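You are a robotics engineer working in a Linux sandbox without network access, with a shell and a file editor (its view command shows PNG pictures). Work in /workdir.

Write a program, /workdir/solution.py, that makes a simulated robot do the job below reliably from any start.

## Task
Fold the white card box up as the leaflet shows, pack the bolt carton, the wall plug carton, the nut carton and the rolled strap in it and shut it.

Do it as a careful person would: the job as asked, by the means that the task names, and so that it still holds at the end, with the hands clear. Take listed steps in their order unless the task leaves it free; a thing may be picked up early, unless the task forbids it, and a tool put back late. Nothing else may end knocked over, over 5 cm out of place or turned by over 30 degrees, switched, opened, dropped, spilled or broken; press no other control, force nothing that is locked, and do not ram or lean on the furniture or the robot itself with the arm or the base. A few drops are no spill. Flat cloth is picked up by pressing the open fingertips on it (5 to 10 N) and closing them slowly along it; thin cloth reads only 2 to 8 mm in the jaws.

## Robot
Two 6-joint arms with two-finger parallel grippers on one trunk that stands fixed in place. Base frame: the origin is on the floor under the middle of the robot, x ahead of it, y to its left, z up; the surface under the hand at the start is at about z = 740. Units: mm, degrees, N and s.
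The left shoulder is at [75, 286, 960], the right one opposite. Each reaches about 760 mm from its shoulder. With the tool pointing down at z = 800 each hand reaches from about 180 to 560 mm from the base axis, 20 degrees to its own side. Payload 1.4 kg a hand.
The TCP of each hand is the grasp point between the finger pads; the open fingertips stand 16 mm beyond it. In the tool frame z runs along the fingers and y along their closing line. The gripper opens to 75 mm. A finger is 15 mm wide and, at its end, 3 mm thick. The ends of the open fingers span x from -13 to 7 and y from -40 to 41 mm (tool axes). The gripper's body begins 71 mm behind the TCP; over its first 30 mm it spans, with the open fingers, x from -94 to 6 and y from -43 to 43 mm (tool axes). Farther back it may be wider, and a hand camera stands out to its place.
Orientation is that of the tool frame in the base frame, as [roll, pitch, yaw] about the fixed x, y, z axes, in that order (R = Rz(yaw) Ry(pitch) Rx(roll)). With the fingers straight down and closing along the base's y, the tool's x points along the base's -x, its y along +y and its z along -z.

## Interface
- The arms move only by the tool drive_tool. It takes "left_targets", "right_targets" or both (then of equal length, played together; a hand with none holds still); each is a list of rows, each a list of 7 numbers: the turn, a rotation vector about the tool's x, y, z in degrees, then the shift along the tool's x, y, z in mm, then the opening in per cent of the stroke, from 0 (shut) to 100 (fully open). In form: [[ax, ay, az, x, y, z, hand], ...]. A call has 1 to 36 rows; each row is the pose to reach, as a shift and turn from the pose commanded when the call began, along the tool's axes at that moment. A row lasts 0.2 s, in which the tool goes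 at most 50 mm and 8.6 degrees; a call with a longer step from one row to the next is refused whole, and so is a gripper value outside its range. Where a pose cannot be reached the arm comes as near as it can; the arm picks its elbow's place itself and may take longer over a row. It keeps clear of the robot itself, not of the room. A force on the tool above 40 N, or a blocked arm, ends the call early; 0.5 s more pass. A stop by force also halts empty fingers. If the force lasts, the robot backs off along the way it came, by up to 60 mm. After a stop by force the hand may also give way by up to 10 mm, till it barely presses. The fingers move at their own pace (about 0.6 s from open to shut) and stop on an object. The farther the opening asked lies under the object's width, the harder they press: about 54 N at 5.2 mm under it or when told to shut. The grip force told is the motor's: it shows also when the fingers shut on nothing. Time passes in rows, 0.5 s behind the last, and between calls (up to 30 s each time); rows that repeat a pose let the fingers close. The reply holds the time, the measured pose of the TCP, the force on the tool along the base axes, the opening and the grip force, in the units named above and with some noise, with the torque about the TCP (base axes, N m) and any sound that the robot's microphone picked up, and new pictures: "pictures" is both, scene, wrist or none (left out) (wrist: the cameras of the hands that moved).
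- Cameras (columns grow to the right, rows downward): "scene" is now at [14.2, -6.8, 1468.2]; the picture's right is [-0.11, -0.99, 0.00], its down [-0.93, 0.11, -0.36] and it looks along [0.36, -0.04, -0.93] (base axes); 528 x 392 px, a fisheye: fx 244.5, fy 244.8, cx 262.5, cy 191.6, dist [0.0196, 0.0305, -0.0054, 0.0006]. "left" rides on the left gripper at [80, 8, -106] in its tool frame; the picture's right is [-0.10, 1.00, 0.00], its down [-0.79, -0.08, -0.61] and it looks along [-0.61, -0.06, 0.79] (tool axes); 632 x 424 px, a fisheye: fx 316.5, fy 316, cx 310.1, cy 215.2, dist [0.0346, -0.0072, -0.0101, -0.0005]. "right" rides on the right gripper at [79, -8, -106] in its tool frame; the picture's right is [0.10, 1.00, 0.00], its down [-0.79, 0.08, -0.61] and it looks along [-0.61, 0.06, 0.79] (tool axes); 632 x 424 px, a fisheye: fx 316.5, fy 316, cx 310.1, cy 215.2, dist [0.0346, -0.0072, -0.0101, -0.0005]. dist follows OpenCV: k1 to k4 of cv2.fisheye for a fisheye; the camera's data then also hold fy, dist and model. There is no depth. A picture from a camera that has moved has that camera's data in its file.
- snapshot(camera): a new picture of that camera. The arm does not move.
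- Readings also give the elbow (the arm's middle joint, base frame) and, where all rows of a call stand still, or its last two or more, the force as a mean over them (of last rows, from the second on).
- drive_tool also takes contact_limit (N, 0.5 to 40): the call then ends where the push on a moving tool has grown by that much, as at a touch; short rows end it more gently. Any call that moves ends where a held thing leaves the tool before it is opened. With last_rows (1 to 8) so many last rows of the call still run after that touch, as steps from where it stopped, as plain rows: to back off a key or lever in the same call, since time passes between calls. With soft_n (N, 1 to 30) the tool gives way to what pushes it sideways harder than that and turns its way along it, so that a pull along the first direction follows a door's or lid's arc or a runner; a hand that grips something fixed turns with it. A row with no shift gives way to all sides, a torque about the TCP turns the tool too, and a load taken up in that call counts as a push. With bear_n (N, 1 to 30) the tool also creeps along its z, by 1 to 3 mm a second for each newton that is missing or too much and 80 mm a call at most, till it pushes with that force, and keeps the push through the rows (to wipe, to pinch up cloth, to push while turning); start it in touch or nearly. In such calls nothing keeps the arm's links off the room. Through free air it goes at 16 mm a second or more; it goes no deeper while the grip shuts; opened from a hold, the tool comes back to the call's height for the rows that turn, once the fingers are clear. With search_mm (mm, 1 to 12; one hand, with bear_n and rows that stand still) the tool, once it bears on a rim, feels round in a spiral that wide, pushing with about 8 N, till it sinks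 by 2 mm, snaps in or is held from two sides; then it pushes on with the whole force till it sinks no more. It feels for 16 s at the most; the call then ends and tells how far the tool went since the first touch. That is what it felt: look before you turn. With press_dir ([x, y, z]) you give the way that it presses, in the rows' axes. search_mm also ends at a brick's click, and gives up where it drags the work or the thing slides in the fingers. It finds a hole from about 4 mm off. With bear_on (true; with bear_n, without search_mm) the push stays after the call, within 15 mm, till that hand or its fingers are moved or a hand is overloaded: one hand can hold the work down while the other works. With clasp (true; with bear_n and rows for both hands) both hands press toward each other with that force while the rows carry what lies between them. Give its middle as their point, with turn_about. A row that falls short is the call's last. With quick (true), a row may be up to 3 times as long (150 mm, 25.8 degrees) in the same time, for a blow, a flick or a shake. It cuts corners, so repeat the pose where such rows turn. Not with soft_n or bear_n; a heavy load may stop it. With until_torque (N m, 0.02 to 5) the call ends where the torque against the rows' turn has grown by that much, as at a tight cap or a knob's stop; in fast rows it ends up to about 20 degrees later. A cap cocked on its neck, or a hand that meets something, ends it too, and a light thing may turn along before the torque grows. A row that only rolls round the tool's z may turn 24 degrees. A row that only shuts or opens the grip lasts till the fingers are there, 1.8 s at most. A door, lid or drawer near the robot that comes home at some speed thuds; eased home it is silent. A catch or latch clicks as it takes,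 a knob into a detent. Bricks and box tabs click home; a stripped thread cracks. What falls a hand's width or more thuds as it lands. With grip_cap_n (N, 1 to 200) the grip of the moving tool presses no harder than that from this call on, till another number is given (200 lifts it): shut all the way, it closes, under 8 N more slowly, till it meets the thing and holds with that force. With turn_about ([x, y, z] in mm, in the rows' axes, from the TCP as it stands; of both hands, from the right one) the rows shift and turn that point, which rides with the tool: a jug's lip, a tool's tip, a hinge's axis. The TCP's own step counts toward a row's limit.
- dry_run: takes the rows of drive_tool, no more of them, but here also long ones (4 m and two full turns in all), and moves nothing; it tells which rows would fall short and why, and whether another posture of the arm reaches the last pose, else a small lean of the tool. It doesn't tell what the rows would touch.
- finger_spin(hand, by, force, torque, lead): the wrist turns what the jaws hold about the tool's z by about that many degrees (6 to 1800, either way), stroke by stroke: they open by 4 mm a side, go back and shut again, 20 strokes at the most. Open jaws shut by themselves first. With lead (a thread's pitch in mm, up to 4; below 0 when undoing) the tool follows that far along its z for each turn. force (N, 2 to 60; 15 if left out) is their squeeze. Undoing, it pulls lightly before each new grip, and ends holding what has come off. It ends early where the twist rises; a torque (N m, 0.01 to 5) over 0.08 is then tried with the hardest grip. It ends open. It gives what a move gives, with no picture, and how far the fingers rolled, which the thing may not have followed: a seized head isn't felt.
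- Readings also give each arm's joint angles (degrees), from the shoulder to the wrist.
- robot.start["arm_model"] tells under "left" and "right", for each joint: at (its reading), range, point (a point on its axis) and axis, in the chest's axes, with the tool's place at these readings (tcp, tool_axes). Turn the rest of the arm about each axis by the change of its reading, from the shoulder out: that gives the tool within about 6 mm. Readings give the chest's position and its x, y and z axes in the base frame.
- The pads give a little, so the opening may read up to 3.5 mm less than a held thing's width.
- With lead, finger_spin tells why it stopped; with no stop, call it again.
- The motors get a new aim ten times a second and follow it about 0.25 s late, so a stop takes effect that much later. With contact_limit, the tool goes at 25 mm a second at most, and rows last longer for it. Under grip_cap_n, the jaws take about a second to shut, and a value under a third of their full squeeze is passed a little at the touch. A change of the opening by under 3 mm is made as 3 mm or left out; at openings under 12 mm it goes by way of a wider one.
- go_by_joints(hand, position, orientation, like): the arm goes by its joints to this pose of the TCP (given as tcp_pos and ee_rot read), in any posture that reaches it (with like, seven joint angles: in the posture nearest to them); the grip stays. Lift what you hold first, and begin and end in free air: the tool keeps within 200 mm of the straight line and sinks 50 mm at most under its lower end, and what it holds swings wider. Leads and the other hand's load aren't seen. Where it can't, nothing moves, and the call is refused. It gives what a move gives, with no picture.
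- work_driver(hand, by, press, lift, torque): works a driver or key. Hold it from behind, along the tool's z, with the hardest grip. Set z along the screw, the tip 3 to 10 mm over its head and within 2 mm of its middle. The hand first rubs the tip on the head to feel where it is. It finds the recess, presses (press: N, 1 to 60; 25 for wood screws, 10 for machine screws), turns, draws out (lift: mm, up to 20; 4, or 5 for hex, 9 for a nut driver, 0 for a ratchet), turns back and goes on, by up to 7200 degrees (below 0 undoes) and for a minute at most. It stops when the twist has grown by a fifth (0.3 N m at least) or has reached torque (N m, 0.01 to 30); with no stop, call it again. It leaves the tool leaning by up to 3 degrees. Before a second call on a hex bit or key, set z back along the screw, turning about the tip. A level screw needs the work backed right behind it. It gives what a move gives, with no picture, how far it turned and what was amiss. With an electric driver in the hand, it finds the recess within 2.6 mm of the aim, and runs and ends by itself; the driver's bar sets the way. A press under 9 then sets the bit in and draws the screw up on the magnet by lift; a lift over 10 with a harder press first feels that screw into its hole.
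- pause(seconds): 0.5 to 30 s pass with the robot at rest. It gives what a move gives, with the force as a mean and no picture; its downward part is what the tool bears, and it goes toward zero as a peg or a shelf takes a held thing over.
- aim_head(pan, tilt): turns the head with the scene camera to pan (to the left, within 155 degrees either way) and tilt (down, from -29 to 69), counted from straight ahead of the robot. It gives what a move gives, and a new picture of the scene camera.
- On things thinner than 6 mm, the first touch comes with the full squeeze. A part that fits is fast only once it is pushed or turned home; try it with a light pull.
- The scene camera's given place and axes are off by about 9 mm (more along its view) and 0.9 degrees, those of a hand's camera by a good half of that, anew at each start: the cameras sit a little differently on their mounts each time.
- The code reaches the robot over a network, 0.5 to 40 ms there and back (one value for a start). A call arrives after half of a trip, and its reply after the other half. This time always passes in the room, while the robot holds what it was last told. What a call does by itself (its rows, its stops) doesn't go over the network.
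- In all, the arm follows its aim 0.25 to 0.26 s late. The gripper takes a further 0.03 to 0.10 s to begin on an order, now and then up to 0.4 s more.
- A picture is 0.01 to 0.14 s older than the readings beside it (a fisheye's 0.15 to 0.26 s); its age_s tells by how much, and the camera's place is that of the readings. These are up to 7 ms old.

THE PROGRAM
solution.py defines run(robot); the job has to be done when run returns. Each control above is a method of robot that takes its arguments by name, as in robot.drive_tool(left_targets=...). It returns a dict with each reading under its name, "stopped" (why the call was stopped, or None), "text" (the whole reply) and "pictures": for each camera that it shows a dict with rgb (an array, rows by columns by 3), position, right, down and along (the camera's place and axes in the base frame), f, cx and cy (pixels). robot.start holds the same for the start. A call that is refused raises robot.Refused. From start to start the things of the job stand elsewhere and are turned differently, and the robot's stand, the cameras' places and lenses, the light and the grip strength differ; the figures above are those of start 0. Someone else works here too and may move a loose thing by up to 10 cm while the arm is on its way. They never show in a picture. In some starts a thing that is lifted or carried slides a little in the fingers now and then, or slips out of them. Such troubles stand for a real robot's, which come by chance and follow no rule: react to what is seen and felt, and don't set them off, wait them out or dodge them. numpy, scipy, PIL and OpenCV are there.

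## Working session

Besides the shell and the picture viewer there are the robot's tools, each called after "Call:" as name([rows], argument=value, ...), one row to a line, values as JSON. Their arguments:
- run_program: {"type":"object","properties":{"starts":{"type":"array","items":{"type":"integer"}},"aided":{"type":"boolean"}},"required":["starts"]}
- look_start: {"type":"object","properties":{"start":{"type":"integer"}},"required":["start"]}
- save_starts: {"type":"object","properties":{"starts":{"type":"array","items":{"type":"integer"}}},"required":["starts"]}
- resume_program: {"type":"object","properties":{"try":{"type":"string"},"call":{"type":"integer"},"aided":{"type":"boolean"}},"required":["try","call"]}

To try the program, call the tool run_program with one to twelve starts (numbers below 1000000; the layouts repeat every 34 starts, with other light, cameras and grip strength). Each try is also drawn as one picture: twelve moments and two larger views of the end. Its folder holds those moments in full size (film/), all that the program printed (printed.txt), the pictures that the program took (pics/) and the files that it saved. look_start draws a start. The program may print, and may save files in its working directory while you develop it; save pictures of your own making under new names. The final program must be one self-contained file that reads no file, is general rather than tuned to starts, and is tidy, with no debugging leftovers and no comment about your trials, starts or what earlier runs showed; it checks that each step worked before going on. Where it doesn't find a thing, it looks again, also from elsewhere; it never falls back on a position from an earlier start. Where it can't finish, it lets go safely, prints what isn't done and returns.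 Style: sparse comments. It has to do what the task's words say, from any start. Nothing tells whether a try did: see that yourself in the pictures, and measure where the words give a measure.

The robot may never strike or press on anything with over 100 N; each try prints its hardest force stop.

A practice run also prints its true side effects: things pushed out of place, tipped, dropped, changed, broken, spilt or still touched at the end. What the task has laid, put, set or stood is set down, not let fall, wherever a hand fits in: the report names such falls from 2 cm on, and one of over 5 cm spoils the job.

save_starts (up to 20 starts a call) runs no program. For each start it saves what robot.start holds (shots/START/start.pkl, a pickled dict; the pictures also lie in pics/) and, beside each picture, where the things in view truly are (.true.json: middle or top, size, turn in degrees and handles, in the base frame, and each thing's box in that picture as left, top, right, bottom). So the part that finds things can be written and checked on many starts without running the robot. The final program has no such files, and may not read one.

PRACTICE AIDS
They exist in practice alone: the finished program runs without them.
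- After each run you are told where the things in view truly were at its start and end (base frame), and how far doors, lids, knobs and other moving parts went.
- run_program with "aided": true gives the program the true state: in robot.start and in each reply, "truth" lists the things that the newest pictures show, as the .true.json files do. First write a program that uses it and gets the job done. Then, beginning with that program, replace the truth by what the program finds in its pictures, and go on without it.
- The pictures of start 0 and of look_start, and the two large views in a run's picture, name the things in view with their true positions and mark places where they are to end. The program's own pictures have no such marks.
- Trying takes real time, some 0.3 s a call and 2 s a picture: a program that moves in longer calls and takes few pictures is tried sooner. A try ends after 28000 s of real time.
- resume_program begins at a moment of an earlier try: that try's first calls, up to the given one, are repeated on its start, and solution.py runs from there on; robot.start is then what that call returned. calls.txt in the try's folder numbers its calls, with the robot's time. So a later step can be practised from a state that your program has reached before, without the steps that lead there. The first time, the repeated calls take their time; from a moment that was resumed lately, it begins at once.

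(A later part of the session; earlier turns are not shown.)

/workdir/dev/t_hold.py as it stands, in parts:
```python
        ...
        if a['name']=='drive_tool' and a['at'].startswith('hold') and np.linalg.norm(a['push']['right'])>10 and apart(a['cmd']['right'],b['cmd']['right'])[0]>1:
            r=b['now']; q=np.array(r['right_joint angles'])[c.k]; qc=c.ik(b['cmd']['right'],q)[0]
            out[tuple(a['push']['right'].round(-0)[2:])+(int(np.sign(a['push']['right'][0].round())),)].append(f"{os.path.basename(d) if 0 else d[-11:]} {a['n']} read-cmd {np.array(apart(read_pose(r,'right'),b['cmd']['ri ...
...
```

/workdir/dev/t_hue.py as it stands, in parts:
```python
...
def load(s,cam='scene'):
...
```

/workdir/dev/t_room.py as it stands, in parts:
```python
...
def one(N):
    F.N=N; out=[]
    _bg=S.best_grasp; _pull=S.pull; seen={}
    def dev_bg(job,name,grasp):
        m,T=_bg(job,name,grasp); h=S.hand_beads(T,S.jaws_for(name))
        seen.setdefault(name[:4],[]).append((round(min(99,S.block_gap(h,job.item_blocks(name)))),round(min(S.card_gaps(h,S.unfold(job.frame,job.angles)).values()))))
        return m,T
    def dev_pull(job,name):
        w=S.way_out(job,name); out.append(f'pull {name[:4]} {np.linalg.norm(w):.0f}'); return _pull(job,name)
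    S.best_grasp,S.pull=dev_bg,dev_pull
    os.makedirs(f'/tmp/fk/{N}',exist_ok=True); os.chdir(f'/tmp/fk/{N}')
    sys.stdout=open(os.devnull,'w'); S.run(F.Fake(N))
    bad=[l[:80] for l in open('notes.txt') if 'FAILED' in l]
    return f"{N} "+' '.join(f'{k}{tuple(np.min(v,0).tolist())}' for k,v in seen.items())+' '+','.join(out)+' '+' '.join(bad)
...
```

View /workdir/pics/m.png

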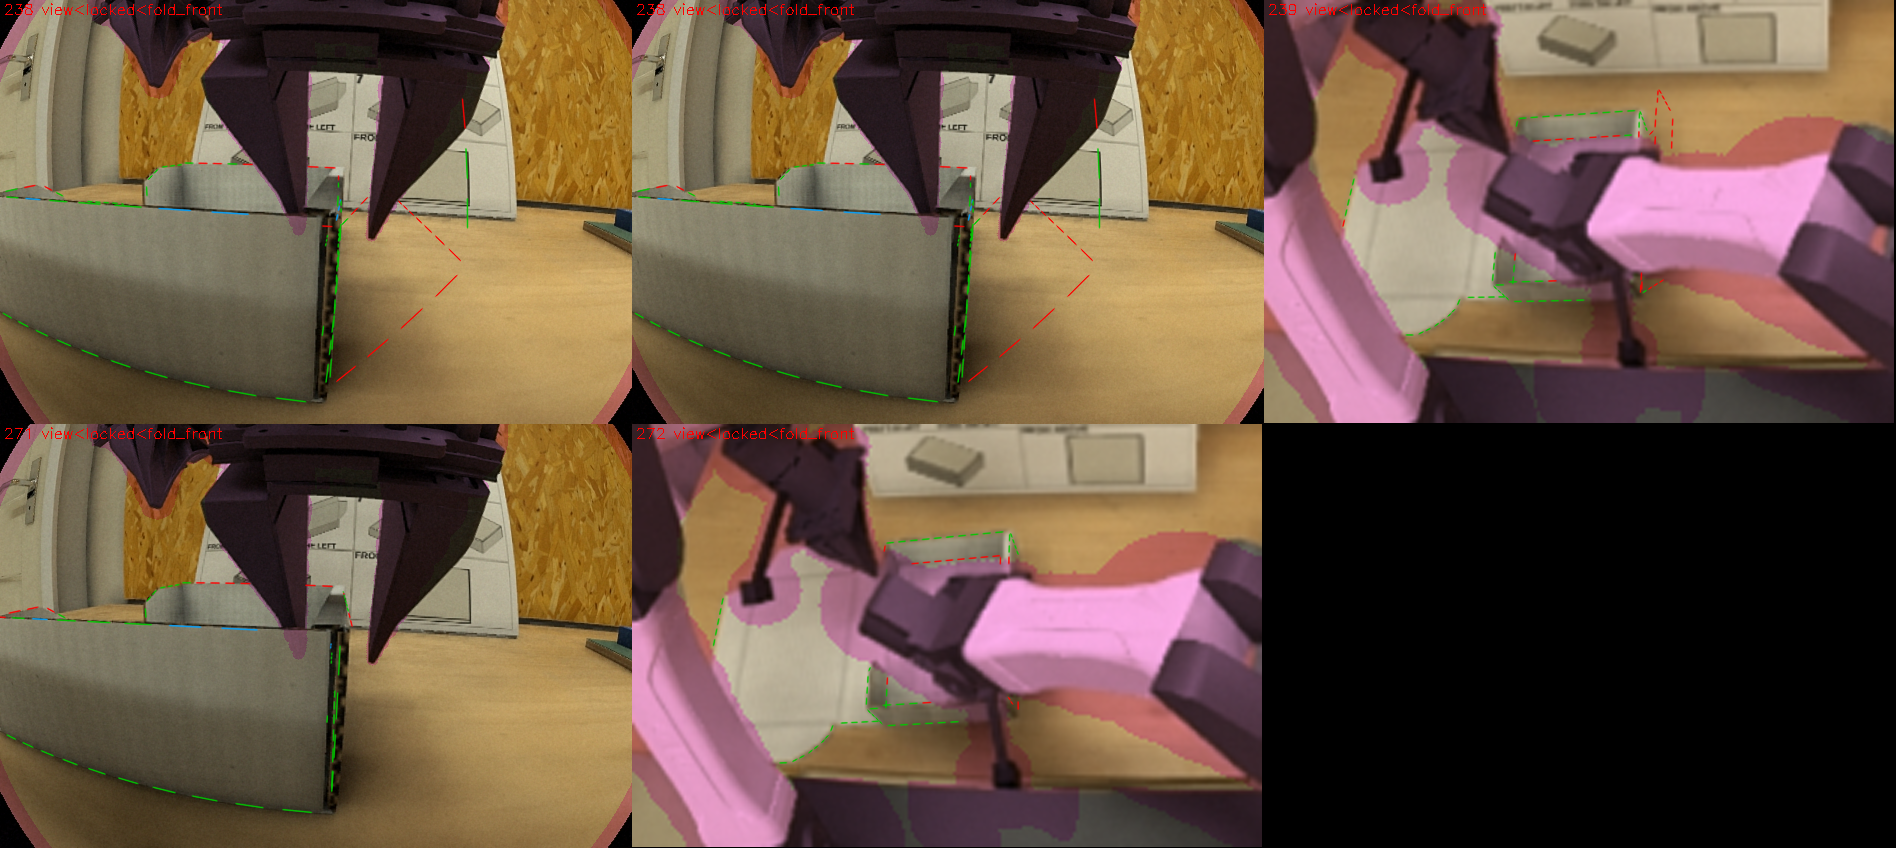

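```bash
cd /workdir; cat src/d_sight.py; cat dev/pv.py
```

```text
# Sight

NAMES = list(PANELS)
PARENT = np.array([NAMES.index(PANELS[name][0] or name) for name in NAMES])
SLOTS = [np.array([(s * 38, -72), (s * 38, -67), (s * 74, -67), (s * 74, -72)][::s], float) for s in (1, -1)]
CORNER = np.array([-170, -200])


def label_map():
    """Which panel each square millimetre of the flat blank belongs to, -1 for none."""
    labels = np.full((530, 341), -1, np.int32)
    for k, name in enumerate(NAMES):
        cv2.fillPoly(labels, [np.int32((PANELS[name][3] - CORNER) * 16)], k, shift=4)
    return labels


LABELS = label_map()


def label_at(p):
    i = np.clip(np.nan_to_num(p[..., :2] - CORNER).round(), 0, [340, 529]).astype(int)
    return LABELS[i[..., 1], i[..., 0]]


def make_edges(length=16):
    """Short pieces of the blank's cut edges and creases."""
    rows = []
    for k, name in enumerate(NAMES):
        parent, _, _, outline = PANELS[name]
        for ring in [outline] + SLOTS * (parent is None):
            for a, b in zip(ring, np.roll(ring, -1, 0)):
                size = np.linalg.norm(b - a)
                if size < 9:
                    continue
                t, n = (b - a) / size, int(np.ceil(size / length))
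                out = np.array([t[1], -t[0]])
                for s in (np.arange(n) + 0.5) / n:
                    p = a + t * (1.5 + s * (size - 3))
                    other = label_at(p + 1.6 * out) if ring is outline else -1
                    if other < 0 or NAMES[other] == parent:
                        rows.append([k, other >= 0, *p, CARD / 2, *(t * (size - 3) / n / 2), 0, *out, 0])
    rows = np.array(rows)
    return rows[:, 0].astype(int), rows[:, 1] > 0, rows[:, 2:5], rows[:, 5:8], rows[:, 8:]


EDGE_PANEL, EDGE_CREASE, EDGE_AT, EDGE_HALF, EDGE_OUT = make_edges()


def carried_by(name):
    return [name] + [n for k in NAMES if PANELS[k][0] == name for n in carried_by(k)]


EDGE_ON = {name: np.isin(EDGE_PANEL, [NAMES.index(n) for n in carried_by(name)]) for name in NAMES}


def first_card(eye, points, poses, *skip):
    """The first panel along each ray from the eye through the points (-1 for none), and how far off it is."""
    rays = points - eye
    rays /= np.linalg.norm(rays, axis=1)[:, None]
    first, nearest = np.full(len(points), -1), np.full(len(points), np.inf)
    for k, T in enumerate(poses):
        e, d = (eye - T[:3, 3]) @ T[:3, :3], rays @ T[:3, :3]
        t = (CARD / 2 - e[2]) / (d[:, 2] + 1e-9)
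        hit = (t > 0) & (t < nearest) & (label_at(e + t[:, None] * d) == k)
        for panels in skip:
            hit &= panels != k
        first[hit], nearest[hit] = k, t[hit]
    return first, nearest


def tucked_away(angles):
    """Marks the panels that lie out of sight between or behind others."""
    names = []
    if angles['wall'] > 75 and angles['top'] + angles['inner'] > 160:
        names += ['near front ear', 'far front ear']
    if angles['back'] > 75 and angles['lid'] > 80:
        names += ['near wing', 'far wing', 'near back ear', 'far back ear', 'flap', 'inner']
    return np.isin(NAMES, names)


def sample(image, uv, outside):
    return map_coordinates(image, [uv[..., 1], uv[..., 0]], order=1, cval=outside)


RIM = 1.09
FAINT = 0.045
NEUTRAL = 0.35
# Logarithms of red over green and of blue over green, counted from white; some range from pale to deep.
COLOURS = {'card': [(0, 0)], 'board': [(-0.22, -0.1)], 'wood': [(0.2, -0.38)], 'bolt carton': [(-0.38, 0.45)],
           'nut carton': [(0.85, -0.12)], 'chipboard': [(0.27, -0.78), (0.36, -0.87)],
           'wall plug carton': np.linspace((0.07, -0.88), (0.24, -1.5), 5),
           'rolled strap': np.linspace((0.62, -0.92), (0.76, -1.26), 3)}


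class View(Camera):
    """A picture made ready for finding the card's edges in it."""

    def __init__(self, pic, arm):
        super().__init__(pic)
        self.arm, self.name, self.read = arm, arm.h if arm else 'scene', self.T
        self.grey = cv2.GaussianBlur(self.rgb[..., 2].astype(np.float32), (0, 0), 0.7) + 12
        level = np.log(cv2.GaussianBlur(self.rgb.astype(np.float32), (0, 0), 0.8) + 6)
        self.hue, self.warmth = level[..., [0, 2]] - level[..., 1:2], level[..., 0] - level[..., 2]
        if arm:
            self.on_tool, self.bare = inv(read_pose(arm.job.now, arm.h)) @ self.T, arm.joints - arm.zero

    def mask(self, balls):
        """Notes where the robot hides the view."""
        hidden = np.zeros(self.grey.shape, np.uint8)
        q = apply(inv(self.T), balls[:, :3])
        far = np.linalg.norm(q, axis=1)
        keep = (far > np.maximum(1.1 * balls[:, 3], 60)) & (q[:, 2] > 0.15 * far)
        for (u, v), r in zip(self.pixel(q[keep]), np.arcsin(balls[keep, 3] / far[keep]) * self.f[0]):
            cv2.circle(hidden, (int(u), int(v)), int(1.1 * r + 2), 1, -1)
        rgb = self.rgb.astype(int)
        dark = (rgb.max(2) < 0.42 * np.percentile(rgb.max(2), 92)) & (rgb[..., 0] < 1.3 * rgb[..., 2] + 6)
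        dark = cv2.dilate(cv2.morphologyEx(dark.astype(np.uint8), cv2.MORPH_OPEN, np.ones((7, 7))), np.ones((5, 5)))
        near = cv2.dilate(hidden, np.ones((31, 31)))
        v, u = np.indices(hidden.shape)
        rim = np.hypot(u - self.c[0], v - self.c[1]) > RIM * self.f[0]
        self.hidden = (hidden | (dark & near) | rim).astype(np.float32)

    def edges(self, frame, angles):
        """The pieces of edge that should show: index, place, pixel, half length and normal in pixels, and
        whether it is known that the normal points to the darker side."""
        poses, eye = np.array(list(unfold(frame, angles).values())), self.T[:3, 3]
        bend = np.array([angles.get(n, 0) for n in NAMES])[EDGE_PANEL]
        i = np.flatnonzero((~EDGE_CREASE | (bend > 30)) & ~tucked_away(angles)[EDGE_PANEL])
        own, crease = EDGE_PANEL[i], EDGE_CREASE[i]
        joined = np.where(crease, PARENT[own], own)
        p, half, out = (np.einsum('nij,nj->ni', poses[own, :3, :3], x[i]) for x in (EDGE_AT, EDGE_HALF, EDGE_OUT))
        p += poses[own, :3, 3]
        far = np.linalg.norm(eye - p, axis=1)
        across = np.cross(half, eye - p)
        across *= (np.sign((across * out).sum(1)) / (np.linalg.norm(across, axis=1) + 1e-9))[:, None]
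        beyond = first_card(eye, p + across * (3 + far / 150)[:, None], poses)[0]
        # Faces are the brighter the more they look upward, and a cut edge is dark.
        side = np.sign(((eye - poses[:, :3, 3]) * poses[:, :3, 2]).sum(1))
        face = poses[:, :3, 2] * side[:, None]
        lighter = np.where(beyond < 0, 1, face[own, 2] - face[beyond, 2])
        cut = ~crease & ((out * (eye - p)).sum(1) > 0.25 * far)
        sure, sign = cut | (np.abs(lighter) > 0.45), np.where(lighter < -0.45, -1, 1)
        corner = (face[own] + face[joined]) / np.maximum(1 + (face[own] * face[joined]).sum(1), 0.5)[:, None]
        corner *= np.where(cut, sign, 1)[:, None]
        p = p + CARD / 2 * np.where((side[own] == side[joined])[:, None], corner, across)
        clear = first_card(eye, p, poses, own, joined)[1] > far - 3
        uv = self.project(p)
        t = self.project(p + half) - uv
        size = np.linalg.norm(t, axis=1)
        normal = t[:, ::-1] * [1, -1] / (size[:, None] + 1e-9)
        normal *= (sign * np.sign(((self.project(p + across) - uv) * normal).sum(1)))[:, None]
        ok = clear & (sure | ~crease) & (size > 0.8) & (sample(self.hidden, uv, 1) < 0.5)
        return [x[ok] for x in (i, p, uv, t, normal, sure)]

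    def contrast(self, uv, t, normal, sure, reach):
        """Offsets along the normals and the step in brightness at each; NaN where it is hidden."""
        s = np.arange(-reach - 1, reach + 1.01, 0.5)
        q = uv[:, None, None] + s[:, None, None] * normal[:, None, None]
        q = q + np.linspace(-1, 1, 7)[:, None] * t[:, None, None]
        level, warmth = (sample(image, q, 1).mean(2) for image in (self.grey, self.warmth))
        step = (level[:, :-4] - level[:, 4:]) / np.maximum(level[:, :-4], level[:, 4:])
        warmer = warmth[:, 4:] - warmth[:, :-4]
        step = np.where(sure[:, None], np.maximum(step + 0.6 * warmer, -0.35 * step), np.abs(step))
        hidden = sample(self.hidden, q[:, :, ::3], 1).max(2) > 0.1
        return s[2:-2], np.where(hidden[:, :-4] | hidden[:, 4:], np.nan, step)

    def support(self, t, sure, step):
        """What each step in brightness tells for an edge there, or against it."""
        worth = np.minimum(np.linalg.norm(t, axis=1) / 5, 1) * np.where(sure, 1, 0.4)
        return np.nan_to_num(np.clip(step / np.where(sure, 0.28, 0.18)[:, None], 0, 1) - NEUTRAL) * worth[:, None]

    def whitest(self):
        """Hue of the palest things in view."""
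        blue, usable = self.rgb[..., 2], (self.hidden == 0) & (self.rgb.max(2) < 250)
        return np.median(self.hue[usable & (blue >= np.percentile(blue[usable], 95))], 0)

    def likeness(self, name):
        """1 where the picture has that thing's colour, -1 where it has another, 0 where it is hidden."""
        red, blue = cv2.split(self.hue - self.white)
        gaps = {k: np.min([np.hypot(red - r, blue - b) for r, b in np.float32(shades)], 0)
                for k, shades in COLOURS.items()}
        own = gaps.pop(name)
        like = np.clip((np.min(list(gaps.values()), 0) - own) / 0.12, -1, 1)
        like[self.rgb.max(2) < (0.4 if name == 'card' else 0.12) * np.percentile(self.rgb.max(2), 95)] = -1
        if name in ITEMS:
            like = cv2.morphologyEx(like, cv2.MORPH_CLOSE, np.ones((7, 7) if self.arm else (3, 3)))
        return (like * (1 - self.hidden)).astype(np.float32)

    def match(self, like, shape, at, reach, cell, yaws, rim):
        """Best place for a shape (sets of points, each a convex piece) on the level plane through `at`:
        gives its score, from -1 to 1, and its pose."""
        eye = self.T[:3, 3]
        z = at[2] + min(ITEM_HEIGHT, np.median(np.vstack(shape)[:, 2]))

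        def shadow(p):
            return (eye + (p - eye) * (z - eye[2]) / np.minimum(p[:, 2:] - eye[2], -20) - at)[:, :2] / cell
        shadows = [[shadow(apply(pose(at, rz(yaw)), piece)) for piece in shape] for yaw in yaws]
        m, n = int(max(np.abs(np.vstack(s)).max() for s in shadows) + rim / cell) + 2, int(reach / cell)
        x, y = np.meshgrid(*[np.arange(-m - n, m + n + 1) * cell] * 2)
        flat = sample(like, self.project(np.stack([at[0] + x, at[1] + y, z + 0 * x], -1)), 0)
        best, disc = (-1, None), cv2.getStructuringElement(cv2.MORPH_ELLIPSE, (2 * int(rim / cell) + 1,) * 2)
        for yaw, pieces in zip(yaws, shadows):
            inside = np.zeros((2 * m + 1,) * 2, np.float32)
            for piece in pieces:
                cv2.fillConvexPoly(inside, cv2.convexHull(np.int32((piece + m) * 16)), 1, shift=4)
            around = cv2.dilate(inside, disc) - inside
            scores = cv2.matchTemplate(flat, (inside / inside.sum() - around / around.sum()) / 2, cv2.TM_CCORR)
            _, score, _, (i, j) = cv2.minMaxLoc(scores)
            if score > best[0]:
                best = score, pose(at + [(i - n) * cell, (j - n) * cell, 0], rz(yaw))
        return best

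    def find(self, name, shape, at, reach, cell, yaws, rim):
        """A coarse match, then a fine one."""
        like = self.likeness(name)
        _, T = self.match(like, shape, np.asarray(at, float), reach, cell, yaws, rim)
        near = yaw_of(T) + np.linspace(-1, 1, 9) * (yaws[1] - yaws[0]) if len(yaws) > 1 else yaws
        return self.match(like, shape, T[:3, 3], 8 * cell, cell / 2.5, near, rim)

    def fingertip(self, guess):
        """Pixel of the dark fingertip's end near the guess, or None."""
        u, v = np.int32(guess) - [24, 26]
        window = cv2.resize(self.rgb[v:v + 56, u:u + 48].max(2).astype(np.float32), None, fx=4, fy=4,
                            interpolation=cv2.INTER_CUBIC)
        dark, light = np.percentile(window, [5, 60])
        _, labels, stats, _ = cv2.connectedComponentsWithStats((window < (dark + light) / 2).astype(np.uint8))
        if light < 2.5 * dark or len(stats) < 2:
            return None
        k = 1 + stats[1:, 4].argmax()
        top = stats[k, 1]
        columns = np.flatnonzero(labels[min(top + 12, 223)] == k)
        if top > 4 and 27 <= len(columns) <= 40:
            return np.array([u + columns.mean() / 4 - 0.375, v + top / 4 - 0.5])


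SLACK = np.array([0.1, 0.13, 0.16, 0.4, 0.4, 0.4])
PIVOT = np.array([0, -78.0, 0])


class Belief:
    """Where the box is, how it is folded, and how far off the arms' readings and the cameras' mounts are."""

    def __init__(self):
        spreads = {'box': [1, 1, 1], 'tilt': [0.05], 'bench': [3], 'scene mount': [5, 5, 7, 0.7, 0.7, 0.7]}
        for h in HANDS:
            spreads.update({h + ' zero': [1, 1, 1, 1.8, 1.8, 2.5], h + ' slack': SLACK,
                            h + ' mount': [3, 3, 4, 0.4, 0.4, 0.4]})
        spreads.update({name: [0.3] for name in NAMES[1:]})
        ends = np.cumsum([len(s) for s in spreads.values()])
        self.index = {k: np.arange(e - len(s), e) for (k, s), e in zip(spreads.items(), ends)}
        self.x = np.zeros(ends[-1])
        self.P = np.diag(np.concatenate(list(spreads.values())) ** 2.0)
        self['bench'] = 740

    def __getitem__(self, key):
        x = self.x[self.index[key]]
        return x if len(x) > 1 else x[0]

    def __setitem__(self, key, value):
        self.x[self.index[key]] = value

    def spread(self, key):
        return np.sqrt(self.P.diagonal()[self.index[key]])

    def copy(self):
        twin = Belief()
        twin.x, twin.P = self.x.copy(), self.P.copy()
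        return twin

    def reset(self, key, value, spread):
        i = self.index[key]
        self.x[i], self.P[i], self.P[:, i] = value, 0, 0
        self.P[i, i] = np.square(spread)

    def loosen(self, key, spread, keep=1.0):
        i = self.index[key]
        self.x[i] *= keep
        self.P[i] *= keep
        self.P[:, i] *= keep
        self.P[i, i] += np.square(spread)

    @property
    def footing(self):
        x, y, yaw = self['box']
        return pose([x, y, self['bench']], rz(yaw))

    @property
    def frame(self):
        return self.footing @ turn(PIVOT, ACROSS, self['tilt'])

    @property
    def angles(self):
        return {name: self[name] for name in NAMES[1:]}

    def aim_view(self, view):
        """Puts the view's camera where it is believed to be. Gives the motions that its unknowns stand for."""
        T, moves, h = view.read, [], view.name
        if view.arm:
            tool, pts, axes = view.arm.chain.fk(view.bare + self[h + ' zero'] + self[h + ' slack'])
            T = tool @ view.on_tool
            moves = [(i, p, a) for k in (' zero', ' slack') for i, p, a in zip(self.index[h + k], pts, axes)]
        view.T = T = T @ pose(self[h + ' mount'][:3], rot(self[h + ' mount'][3:]))
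        return moves + list(zip(self.index[h + ' mount'], [None] * 3 + [T[:3, 3]] * 3, [*T[:3, :3].T] * 2))

    def slopes(self, view, moves, p, normal, i=None):
        """How far each point moves along its normal in the picture with each unknown."""
        uv = view.project(p)
        g = np.stack([((view.project(p + 0.1 * e) - uv) * normal).sum(1) * 10 for e in np.eye(3)], 1)

        def slope(at, axis):
            return g @ axis if at is None else np.radians((np.cross(axis, p - at) * g).sum(1))
        J = np.zeros((len(p), len(self.x)))
        for k, at, axis in moves:
            J[:, k] = -slope(at, axis)
        if i is not None:
            F = self.footing
            J[:, self.index['box']] = np.c_[g[:, :2], slope(F[:3, 3], UP)]
            J[:, self.index['tilt'][0]] = slope(apply(F, PIVOT), F[:3, 0])
            J[:, self.index['bench']] = g[:, 2:]
            for name, T in list(unfold(self.frame, self.angles).items())[1:]:
                _, at, axis, _ = PANELS[name]
                J[:, self.index[name][0]] = EDGE_ON[name][i] * slope(apply(T, at), T[:3, :3] @ axis)
        return J

    def fit_fingers(self, view):
        """Learns where a hand's camera sits from the tips of its open fingers."""
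        for side in (-1, 1):
            moves = self.aim_view(view)[-6:]
            mount = self[view.name + ' mount']
            p = apply(view.T @ inv(view.on_tool @ pose(mount[:3], rot(mount[3:]))), [[6.5, side * 40, 16]] * 2)
            guess = view.project(p[0])
            seen = view.fingertip(guess)
            if seen is not None:
                J = self.slopes(view, moves, p, np.eye(2))
                weight = np.linalg.inv(J @ self.P @ J.T + 0.8 * np.eye(2))
                if (seen - guess) @ weight @ (seen - guess) < 16:
                    gain = self.P @ J.T @ weight
                    self.x, self.P = self.x + gain @ (seen - guess), self.P - gain @ J @ self.P

    def measure(self, views, reach):
        """For all pieces of edge in view: slopes, offsets, steps in brightness, support and distance."""
        parts = []
        for view in views:
            moves = self.aim_view(view)
            i, p, uv, t, normal, sure = view.edges(self.frame, self.angles)
            s, step = view.contrast(uv, t, normal, sure, reach)
            parts.append((self.slopes(view, moves, p, normal, i), np.nan_to_num(step), view.support(t, sure, step),
                          np.linalg.norm(p - view.T[:3, 3], axis=1)))
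        return s, *(np.concatenate(x) for x in zip(*parts))

    def fit(self, views):
        """Fits the model's edges to the pictures: a random search first, then least squares.
        Gives the support found and the share of the edges that showed."""
        x0, weight, random = self.x.copy(), np.linalg.inv(self.P), np.random.default_rng(0)
        P, reach = self.P, np.inf
        while reach > 9:
            J = self.measure(views, 1)[1]
            if len(J) < 6:
                self.x = x0
                return 0.0, 0.0
            reach = int(np.clip(3 * np.percentile(np.sqrt(((J @ P) * J).sum(1)), 85), 4, min(90, reach / 2)))
            s, J, _, support, _ = self.measure(views, reach)
            best, widths = np.zeros((1, len(x0))), np.maximum(reach / np.array([4, 8, 14]), 1.2)
            for width in widths:
                d = np.arange(-int(3 * width), int(3 * width) + 1)[None] / 2
                table = grey_dilation(support, structure=-0.35 * (d / width) ** 2)
                table[:, [0, -1]] = 0
                draws = random.normal(size=(2400, len(x0))) @ np.linalg.cholesky(P).T
                dx = np.vstack([best, np.resize(best, draws.shape) + draws * random.uniform(0.3, 1.3, (2400, 1))])
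                k = np.clip((dx @ J.T - s[0]) * 2 + 0.5, 0, len(s) - 1).astype(int)
                off = self.x - x0 + dx
                score = table[np.arange(len(J)), k].sum(1) - 0.5 * ((off @ weight) * off).sum(1) * 0.35
                best, P = dx[np.argsort(-score)[:12]], self.narrowed(weight, J, width)
            self.x, P = self.x + best[0], self.narrowed(weight, J, 1.5 * widths[-1])
        for reach in (5, 3, 2.5):
            s, J, step, support, far = self.measure(views, np.ceil(reach))
            peak = (step >= np.roll(step, 1, 1)) & (step >= np.roll(step, -1, 1)) & (step > FAINT)
            peak[:, [0, -1]] = False
            k = (peak * np.sqrt(np.clip(step, 0, 0.5)) * np.maximum(0, 1 - 0.6 * (s / reach) ** 2)).argmax(1)
            n = np.flatnonzero(k > 0)
            a, b, c = (step[n, k[n] + d] for d in (-1, 0, 1))
            J, miss = J[n], s[k[n]] + 0.25 * (a - c) / (a - 2 * b + c - 1e-9)
            noise = np.hypot(reach / 4, 200 / far[n]) * np.clip(0.15 / b, 1, 2)
            dx = np.zeros(len(x0))
            for soft in (9, 3, 1.5, 1):
                w = 1 / (noise ** 2 + (miss - J @ dx) ** 2 / soft)
                P = np.linalg.inv(weight + (J.T * w) @ J)
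                dx = P @ (J.T @ (w * miss) - weight @ (self.x - x0))
            self.x = self.x + dx
        self.P = (P + P.T) / 2
        total, share = self.judge(views)
        return total - 0.17 * (self.x - x0) @ weight @ (self.x - x0), share

    @staticmethod
    def narrowed(weight, J, width):
        P = np.linalg.inv(weight + J.T @ J * 4 / (len(J) * width ** 2))
        return (P + P.T) / 2

    def judge(self, views):
        total, most = 0.0, 1e-9
        for view in views:
            self.aim_view(view)
            _, _, uv, t, normal, sure = view.edges(self.frame, self.angles)
            step = view.contrast(uv, t, normal, sure, 1.5)[1]
            total += view.support(t, sure, step).max(1).sum()
            most += view.support(t, sure, step * 0 + 1).max(1).sum()
        return total, total / most
"""pv.py run calls... : pictures of those calls with the belief of the following look drawn in"""
import sys
exec(open('/workdir/dev/vt2.py').read())
d=sorted(glob.glob(f'/workdir/runs/{sys.argv[1]}*'))[0]; L,K=pickle.load(open(d+'/log.pkl','rb')); ims=[]
for a in sys.argv[2:]:
    n=int(a.rstrip('r')); l=next(l for l in L if l['n']>=n and l['now'].get('pictures')); cam,pic=list(l['now']['pictures'].items())[0]
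    k=next((k for k in K if k['n0']<l['n']<=k['n']),None)
    if k and not a.endswith('r'):
        s,x,P,arms=k['after'][:4]; b=B0(); b.now=s['now']; b.arms=[Arm(b,h) for h in HANDS]
        for u,w in zip(b.arms,arms): u.__dict__.update(w)
        bel=Belief(); bel.x,bel.P=x,P; ims.append(draw(make_view(b,bel,cam,pic),bel,1.0,f"{l['n']} {l['at']}"))
    else:
        im=pic['rgb'][...,::-1]
        if cam=='scene':
            c=Camera(pic); o=np.clip(c.project(l['frame'][:3,3])-[105,70],0,[317,250]).astype(int); im=cv2.resize(im[o[1]:o[1]+141,o[0]:o[0]+210],None,fx=3,fy=3,interpolation=cv2.INTER_CUBIC)
        else: im=im[::-1,::-1]
        im=im.copy(); cv2.putText(im,f"{l['n']} {l['at']}",(3,14),0,0.5,(0,0,255),1); ims.append(im)
montage(ims,2 if len(ims) in (2,4) else 3)
```

```bash
cd /workdir; cat src/c_arm.py; cat > /tmp/q.py <<'E'
exec(open('/workdir/dev/vt2.py').read())
L,K=pickle.load(open('/workdir/runs/114_start540/log.pkl','rb'))
print(L[0].keys())
for l in L:
    if 232<=l['n']<=240:
        r=l['now']
        print(l['n'],l['at'],l.get('name'),r.get('right_tcp_pos'),r.get('right_ee_rot'),r.get('right_joint angles'),str(r.get('text'))[:260].replace('\n',' | '))
E
python3 /tmp/q.py | cut -c1-600
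```

```text
# The arms

TIP = np.array([0.0, 0.0, 16.0])
STROKE = 75.0
SOFT = np.array([0.19, 0.19, 0.19, 2.3, 3.0, 5.7])  # give of the motors, degrees per N m
FLEX = np.array([0.1, 0.08, 0.05, 0.6, 0.6, 0.8])  # give beyond the motors, which no reading shows
DRAG = np.array([0.1, 0.38, 0.33, 0.5, 0.5, 0.4])  # lag from friction, degrees
PLAY = np.array([0.11, 0.08, 0.03, 0.1, 0.1, 0.12])


def aim(lean, heading, camera):
    """Tool axes: leaning from straight down toward heading, with the camera's side toward the azimuth `camera`."""
    return rot(rz(heading) @ [0, -lean, 0]) @ rz(camera - 180) @ DOWN


def place(p, R, point=TIP):
    """Tool pose that puts its `point` at p."""
    return pose(np.asarray(p, float) - R @ point, R)


class Arm:
    """One arm. Poses given to it are true ones; `zero` holds the errors of its joint readings."""

    def __init__(self, job, h):
        self.job, self.h = job, h
        self.chain = Chain(job.now, h)
        self.zero = np.zeros(6)
        self.opening = min(STROKE, job.now[h + '_opening'])
        self.point, self.adrift, self.recovering = TIP, False, False
        self.resync()
        self.seen_at = self.aimed

    def resync(self):
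        self.cmd, self.push, self.drag = read_pose(self.job.now, self.h), np.zeros(3), np.zeros(6)
        self.aimed = self.joints

    def set_zero(self, zero):
        self.aimed, self.zero = self.aimed + zero - self.zero, zero

    @property
    def other(self):
        return self.job.arms[self.h == 'left']

    @property
    def busy(self):
        return self.push.any() or self.gap > self.opening + 2

    @property
    def readings(self):
        return np.array(self.job.now[self.h + '_joint angles'])[self.chain.k]

    @property
    def joints(self):
        return self.readings + self.sag(self.readings, self.push, self.point)[0]

    @property
    def tool(self):
        return self.chain.fk(self.joints)[0]

    @property
    def goal(self):
        return self.chain.fk(self.aimed)[0]

    @property
    def force(self):
        return np.array(self.job.now[self.h + '_wrist_force'])

    @property
    def gap(self):
        return self.job.now[self.h + '_opening']

    def beads(self):
        return arm_beads(self.chain, self.joints, self.gap)

    def sag(self, q, push, point):
        """How far the joints lie from their readings, and the torque that the push takes."""
        T, pts, axes = self.chain.fk(q)
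        weight = np.cross(axes, apply(T, [-20, 0, -110]) - pts)[:, 2] * -0.008
        torque = np.cross(axes, apply(T, point) - pts) @ push / 1000
        return self.zero + FLEX * (weight - torque) - PLAY * self.drag / DRAG, torque

    def solve(self, T):
        """Joint angles for a pose, or None."""
        x, y = T[:2, 3] - self.chain.point[0, :2]
        swing = np.degrees(np.arctan2(y, x)) * np.sign(self.chain.axis[0, 2])
        for roll in (0, 80, -80):
            q, miss = self.chain.ik(T, [swing, 40, 90, 40, 90, roll], 60)
            if miss < 0.5:
                return q

    def reach(self, T):
        q = self.solve(T)
        if q is None:
            raise Failed(f'the {self.h} arm cannot reach {T[:3, 3].round()}')
        return q

    def rows(self, path, openings, forces, point, step):
        """Commands that lead through the poses, allowing for the joints' give and friction."""
        rows, q, drag = [], self.aimed, self.drag
        was = self.goal, self.opening, self.push
        for now in zip(path, openings, forces):
            n = int(np.divide(apart(was[0], now[0]), [step, 7]).max()) + 1
            for t in np.arange(1, n + 1) / n:
                T, gap, F = blend(was[0], now[0], t), was[1] + t * (now[1] - was[1]), was[2] + t * (now[2] - was[2])
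                before, (q, miss) = q, self.chain.ik(T, q)
                if miss > 6:
                    self.drag = drag
                    raise Failed(f'the {self.h} arm cannot reach {T[:3, 3].round()}')
                self.drag = np.clip(self.drag + 4 * (q - before), -DRAG, DRAG)
                sag, torque = self.sag(q, F, point)
                command = np.clip(q - sag + SOFT * torque + self.drag, self.chain.lo, self.chain.hi)
                rows.append((self.chain.fk(command)[0], gap))
            was = now
        self.aimed = q
        return rows

    def move(self, path, opening=None, force=(0, 0, 0), point=TIP, step=35, still=0, **limits):
        """Drives through the poses, leaning on the joints so as to push with `force` at `point` there."""
        path = path if isinstance(path, list) else [path]
        if np.ndim(opening) == 0 and opening is not None:
            self.opening = opening
        openings = np.broadcast_to(self.opening if opening is None else opening, len(path))
        forces = np.broadcast_to(np.asarray(force, float), (len(path), 3))
        rows = self.rows(path, openings, forces, point, step)
        self.push, self.point = forces[-1], point
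        self.send(rows + rows[-1:] * still, **limits)

    def play(self, plan, **options):
        """Moves through rows of pose, opening and force."""
        poses, openings, forces = zip(*plan)
        self.move(list(poses), openings, forces, **{'step': 14, **options})

    def grip(self, opening, still=3):
        self.move(self.goal, opening, self.push, self.point, still=still)

    def lift(self, height):
        """Eases off and rises."""
        self.move([self.goal, pose(height * UP) @ self.goal], point=self.point, step=25, still=1)

    def send(self, rows, **limits):
        """Plays commanded poses. A stop lets both arms go slack, so the other one is set to work again."""
        while rows:
            part, last = [], self.cmd
            for G, gap in rows:
                n = int(np.divide(apart(last, G), [48, 8.3]).max()) + 1
                part += [(blend(last, G, (i + 1) / n), gap) for i in range(n)]
                last = G
            part, rows = part[:36], part[36:]
            targets = [[*rotvec(E), *E[:3, 3], float(np.clip(100 * gap / STROKE, 0, 100))]
                       for G, gap in part for E in [inv(self.cmd) @ G]]
            reply = self.job.call('drive_tool', **{self.h + '_targets': targets}, **limits)
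            self.cmd, self.opening = part[-1]
            if reply['stopped'] or 'out of reach' in reply['text']:
                self.cmd, self.adrift = read_pose(reply, self.h), True
            if reply['stopped']:
                other = self.other
                held, other.cmd, other.adrift = other.cmd, read_pose(reply, other.h), True
                if other.busy and not self.recovering:
                    other.recovering = True
                    try:
                        other.send([(held, other.opening)] * 2)
                    finally:
                        other.recovering = False
                row = re.search(r'row (\d+)', reply['stopped'])
                if self.job.carried or 'held thing' not in reply['stopped'] or not row:
                    self.resync()
                    raise Stopped(f"the {self.h} arm was {reply['stopped']}")
                rows = part[int(row[1]) - 1:] + rows

    def verify(self):
        """A free arm that lies far from its command has been stopped between two calls."""
        shift, angle = apart(self.cmd, read_pose(self.job.now, self.h))
        if not self.busy and (shift > 22 or angle > 4):
            self.resync()
            self.adrift = True

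    def anchor(self):
        """After a stop the commanded pose is only roughly known; this sets it anew."""
        if self.adrift:
            self.adrift = False
            angles = Rot.from_matrix(self.cmd[:3, :3]).as_euler('xyz', degrees=True)
            try:
                self.job.call('go_by_joints', hand=self.h, position=self.cmd[:3, 3].tolist(),
                              orientation=angles.tolist(), like=list(self.job.now[self.h + '_joint angles']))
            except self.job.robot.Refused:
                self.adrift = True
dict_keys(['n', 'name', 'at', 'now', 'cmd', 'want', 'tool', 'push', 'frame', 'opening'])
232 lift<lock_tabs<roll drive_tool [336.0, 194.6, 784.3] [177.1, 45.5, -178.6] [68.7, 61.3, 0.0, 62.8, 31.2, 129.6, 57.0] None
233 grip<roll<fold_front drive_tool [336.0, 194.6, 784.3] [177.1, 45.5, -178.6] [68.7, 61.3, 0.0, 62.8, 31.2, 129.6, 57.0] None
234 roll<fold_front drive_tool [325.1, 196.2, 798.4] [175.6, 45.3, -179.7] [69.7, 58.8, 0.0, 64.2, 32.4, 129.5, 58.7] None
235 travel<locked<fold_front drive_tool [324.3, 195.2, 798.2] [175.8, 45.2, -179.7] [69.8, 58.7, 0.0, 64.3, 32.8, 129.5, 58.9] None
236 travel<locked<fold_front drive_tool [323.6, 194.5, 799.2] [176.1, 45.0, -179.5] [69.8, 58.6, 0.0, 64.1, 33.3, 129.5, 59.0] None
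237 anchor<travel<locked go_by_joints [323.6, 193.7, 798.2] [176.4, 45.0, -179.3] [69.8, 58.7, 0.0, 64.2, 33.3, 129.5, 58.9] None
238 view<locked<fold_front snapshot None None None None
239 view<locked<fold_front snapshot None None None None
240 travel<approach<hold drive_tool [323.7, 194.0, 798.6] [176.3, 45.0, -179.4] [69.8, 58.7, 0.0, 64.1, 33.3, 129.5, 58.9] None
```

```bash
cd /workdir; ls runs/*/notes.txt | sed 's/runs.\([0-9]*\)_.*/\1/' | sort | uniq -c | tail -22 | tr '\n' ' '; echo; for f in $(ls runs/1[01]*/notes.txt runs/09[2-9]*/notes.txt); do grep -H "out of reach" $f | grep -v start540 ; done | sed 's/notes.txt//; s/hand out of reach, approached as far as the arm can//' | cut -c1-210 | tail -50; sed -n 1,147p src/a_base.py | sed -n 60,147p
```

```text
      1 075       1 076       4 077       8 078       1 079       8 080       1 082       1 083       1 084       1 085       1 086      10 087       1 088       1 089       1 090       3 092       1 101       1 102      12 108      12 109      12 110      10 114 
runs/102_start40/:[271]   !! travel<exp right : row 1 (row 1: the arm would meet the other arm; short by 6.0 mm and 7.0 degrees)
runs/102_start40/:[273]   !! exp right : row 1 (row 1: the arm would meet the other arm; short by 13.0 mm and 5.0 degrees)
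runs/102_start40/:[275]   !! lift<exp right : row 1 (row 1: the arm would meet the other arm; short by 25.0 mm and 6.0 degrees)
runs/102_start40/:[277]   !! travel<exp right : row 1 (row 1: the arm would meet the other arm; short by 7.0 mm and 7.0 degrees)
runs/102_start40/:[283]   !! travel<exp right : row 3 (row 3: the arm would meet the other arm; short by 4.0 mm and 2.0 degrees)
runs/102_start40/:[285]   !! exp right : row 1 (row 1: the arm would meet the other arm; short by 12.0 mm and 5.0 degrees)
runs/102_start40/:[287]   !! lift<exp right : row 1 (row 1: the arm would meet the other arm; short by 21.0 mm and 5.0 degrees)
runs/102_start40/:[289]   !! travel<exp right : row 1 (row 1: the arm would meet the other arm; short by 6.0 mm and 5.0 degrees)
runs/102_start40/:[291]   !! exp right : row 1 (row 1: the arm would meet the other arm; short by 14.0 mm and 4.0 degrees)
runs/102_start40/:[293]   !! lift<exp right : row 1 (row 1: the arm would meet the other arm; short by 25.0 mm and 5.0 degrees)
runs/102_start40/:[295]   !! travel<exp right : row 1 (row 1: the arm would meet the other arm; short by 5.0 mm and 5.0 degrees)
runs/102_start40/:[297]   !! exp right : row 1 (row 1: the arm would meet the other arm; short by 15.0 mm and 4.0 degrees)
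runs/102_start40/:[299]   !! lift<exp right : row 1 (row 1: the arm would meet the other arm; short by 28.0 mm and 4.0 degrees)
runs/102_start40/:[301]   !! travel<exp right : row 1 (row 1: the arm would meet the other arm; short by 9.0 mm and 5.0 degrees)
runs/102_start40/:[303]   !! exp right : row 1 (row 1: the arm would meet the other arm; short by 17.0 mm and 4.0 degrees)
runs/102_start40/:[305]   !! lift<exp right : row 1 (row 1: the arm would meet the other arm; short by 28.0 mm and 4.0 degrees)
runs/102_start40/:[307]   !! travel<exp right : row 1 (row 1: the arm would meet the other arm; short by 11.0 mm and 4.0 degrees)
runs/102_start40/:[313]   !! travel<exp right : row 5 (row 5: the arm would meet the other arm; short by 2.0 mm and 3.0 degrees)
runs/102_start40/:[315]   !! exp right : row 1 (row 1: the arm would meet the other arm; short by 7.0 mm and 1.0 degrees)
runs/102_start40/:[317]   !! lift<exp right : row 1 (row 1: the arm would meet the other arm; short by 10.0 mm and 1.0 degrees)
runs/102_start40/:[319]   !! travel<exp right : row 1 (row 1: the arm would meet the other arm; short by 16.0 mm and 2.0 degrees)
runs/102_start40/:[321]   !! exp right : row 1 (row 1: the arm would meet the other arm; short by 7.0 mm and 1.0 degrees)
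runs/102_start40/:[323]   !! lift<exp right : row 1 (row 1: the arm would meet the other arm; short by 10.0 mm and 1.0 degrees)
runs/102_start40/:[331]   !! travel<exp right : row 3 (row 3: the arm would meet the other arm; short by 2.0 mm and 7.0 degrees)
runs/102_start40/:[332]   !! exp right : row 1 (row 1: the arm would meet the other arm; short by 8.0 mm and 8.0 degrees)
runs/102_start40/:[334]   !! lift<exp right : row 1 (row 1: the arm would meet the other arm; short by 17.0 mm and 7.0 degrees)
runs/102_start40/:[336]   !! travel<exp right : row 1 (row 1: the arm would meet the other arm; short by 5.0 mm and 7.0 degrees)
runs/102_start40/:[337]   !! exp right : row 1 (row 1: the arm would meet the other arm; short by 11.0 mm and 6.0 degrees)
runs/102_start40/:[339]   !! lift<exp right : row 1 (row 1: the arm would meet the other arm; short by 17.0 mm and 6.0 degrees)
runs/102_start40/:[341]   !! travel<exp right : row 1 (row 1: the arm would meet the other arm; short by 6.0 mm and 6.0 degrees)
runs/102_start40/:[346]   !! travel<exp right : row 3 (row 3: the arm would meet the other arm; short by 3.0 mm and 2.0 degrees)
runs/102_start40/:[348]   !! exp right : row 1 (row 1: the arm would meet the other arm; short by 18.0 mm and 5.0 degrees)
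runs/102_start40/:[350]   !! lift<exp right : row 1 (row 1: the arm would meet the other arm; short by 30.0 mm and 6.0 degrees)
runs/102_start40/:[352]   !! travel<exp right : row 1 (row 1: the arm would meet the other arm; short by 5.0 mm and 4.0 degrees)
runs/102_start40/:[354]   !! exp right : row 1 (row 1: the arm would meet the other arm; short by 16.0 mm and 4.0 degrees)
runs/102_start40/:[356]   !! lift<exp right : row 1 (row 1: the arm would meet the other arm; short by 29.0 mm and 5.0 degrees)
runs/108_start301/:[224]   !! roll<fold_front right : row 3 (row 3: the arm would meet the other arm; short by 12.0 mm and 0.0 degrees)
runs/108_start302/:[227]   !! roll<fold_front right : row 1 (row 1: the arm would meet the robot's body; short by 20.0 mm and 1.0 degrees)
runs/108_start302/:[229]   !! travel<locked<fold_front right : row 1 (row 1: the arm would meet the robot's body; short by 26.0 mm and 1.0 degrees)
runs/108_start305/:[268]   !! roll<fold_front right : row 3 (row 3: the arm would meet the other arm; short by 4.0 mm and 0.0 degrees)
runs/109_start313/:[220]   !! roll<fold_front right : row 3 (row 3: the arm would meet the other arm; short by 11.0 mm and 0.0 degrees)
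runs/109_start314/:[207]   !! roll<fold_front right : row 3 (row 3: the arm would meet the other arm; short by 6.0 mm and 0.0 degrees)
runs/109_start315/:[199]   !! roll<fold_front right : row 3 (row 3: the arm would meet the other arm; short by 5.0 mm and 0.0 degrees)
runs/109_start320/:[217]   !! roll<fold_front right : row 3 (row 3: the arm would meet the other arm; short by 11.0 mm and 0.0 degrees)
runs/109_start320/:[236]   !! roll<fold_front right : row 2 (row 2: the arm would meet the other arm; short by 11.0 mm and 0.0 degrees)
runs/109_start322/:[239]   !! roll<fold_front right : row 3 (row 3: the arm would meet the other arm; short by 5.0 mm and 0.0 degrees)
runs/110_start332/:[212]   !! roll<fold_front right : row 3 (row 3: the arm would meet the other arm; short by 14.0 mm and 0.0 degrees)
runs/110_start356/:[248]   !! roll<fold_front right : row 3 (row 3: the arm would meet the other arm; short by 16.0 mm and 0.0 degrees)
runs/114_start517/:[202]   !! roll<fold_front right : row 3 (row 3: the arm would meet the other arm; short by 21.0 mm and 0.0 degrees)
runs/114_start928412/:[200]   !! roll<fold_front right : row 3 (row 3: the arm would meet the other arm; short by 9.0 mm and 0.0 degrees)

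def apply(T, p):
    return np.asarray(p, float) @ T[:3, :3].T + T[:3, 3]


def turn(point, axis, angle):
    R = rot(np.asarray(axis, float) * angle)
    return pose(point - R @ point, R)


def blend(A, B, t):
    return pose(A[:3, 3] + t * (B[:3, 3] - A[:3, 3]), A[:3, :3] @ rot(t * rotvec(A[:3, :3].T @ B[:3, :3])))


def apart(A, B):
    """Distance and angle between two poses."""
    return np.linalg.norm(B[:3, 3] - A[:3, 3]), np.linalg.norm(rotvec(A[:3, :3].T @ B[:3, :3]))


def yaw_of(T):
    return azimuth(T[:, 0])


def azimuth(v):
    return np.degrees(np.arctan2(v[1], v[0]))


def read_pose(r, h):
    return pose(r[h + '_tcp_pos'], Rot.from_euler('xyz', r[h + '_ee_rot'], degrees=True).as_matrix())


class Chain:
    """Kinematics of one arm in the base frame."""

    def __init__(self, start, h):
        m = start['arm_model'][h]
        k = [i for i, r in enumerate(m['range']) if r[1] > r[0]]
        self.k = k
        chest = np.round(np.array(start['chest position']) / 10) * 10
        self.at = np.array(m['at'])[k]
        self.lo, self.hi = np.array(m['range'])[k].T
        self.point = np.array(m['point'])[k] + chest
        self.axis = np.array([unit(a) for a in np.array(m['axis'])[k]])
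        self.tool = pose(m['tcp'] + chest, Rot.from_matrix(np.array(m['tool_axes']).T).as_matrix())

    def fk(self, q):
        T, pts, axes = np.eye(4), [], []
        for p, a, d in zip(self.point, self.axis, q - self.at):
            pts.append(apply(T, p))
            axes.append(T[:3, :3] @ a)
            T = T @ turn(p, a, d)
        return T @ self.tool, np.array(pts), np.array(axes)

    def ik(self, goal, q, steps=40):
        q = np.array(q, float)
        for _ in range(steps):
            T, pts, axes = self.fk(q)
            e = np.r_[goal[:3, 3] - T[:3, 3], 3 * rotvec(goal[:3, :3] @ T[:3, :3].T)]
            if np.abs(e).max() < 0.05:
                break
            J = np.vstack([np.radians(np.cross(axes, T[:3, 3] - pts)).T, 3 * axes.T])
            dq = np.linalg.solve(J.T @ J + 0.01 * np.eye(6), J.T @ e)
            q = np.clip(q + dq * min(1, 25 / np.abs(dq).max()), self.lo, self.hi)
        return q, np.linalg.norm(e)


class Camera:
    """Fisheye camera; T is its pose in whatever frame the points are given in."""

    def __init__(self, pic):
        self.rgb = pic['rgb']
        self.f = np.array([pic['f'], pic.get('fy', pic['f'])])
        self.c = np.array([pic['cx'], pic['cy']])
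        self.k = np.array(pic.get('dist', [0, 0, 0, 0]), float)
        R = np.array([pic['right'], pic['down'], pic['along']], float).T
        self.T = pose(pic['position'], Rot.from_matrix(R).as_matrix())

    def warp(self, t):
        t2 = t * t
        return t * (1 + t2 * (self.k[0] + t2 * (self.k[1] + t2 * (self.k[2] + t2 * self.k[3]))))

    def pixel(self, q):
        r = np.hypot(q[..., 0], q[..., 1]) + 1e-9
        t = np.minimum(np.arctan2(r, q[..., 2]), 1.5)
        return q[..., :2] * (self.warp(t) / r)[..., None] * self.f + self.c

    def project(self, p):
        return self.pixel(apply(inv(self.T), p))
```

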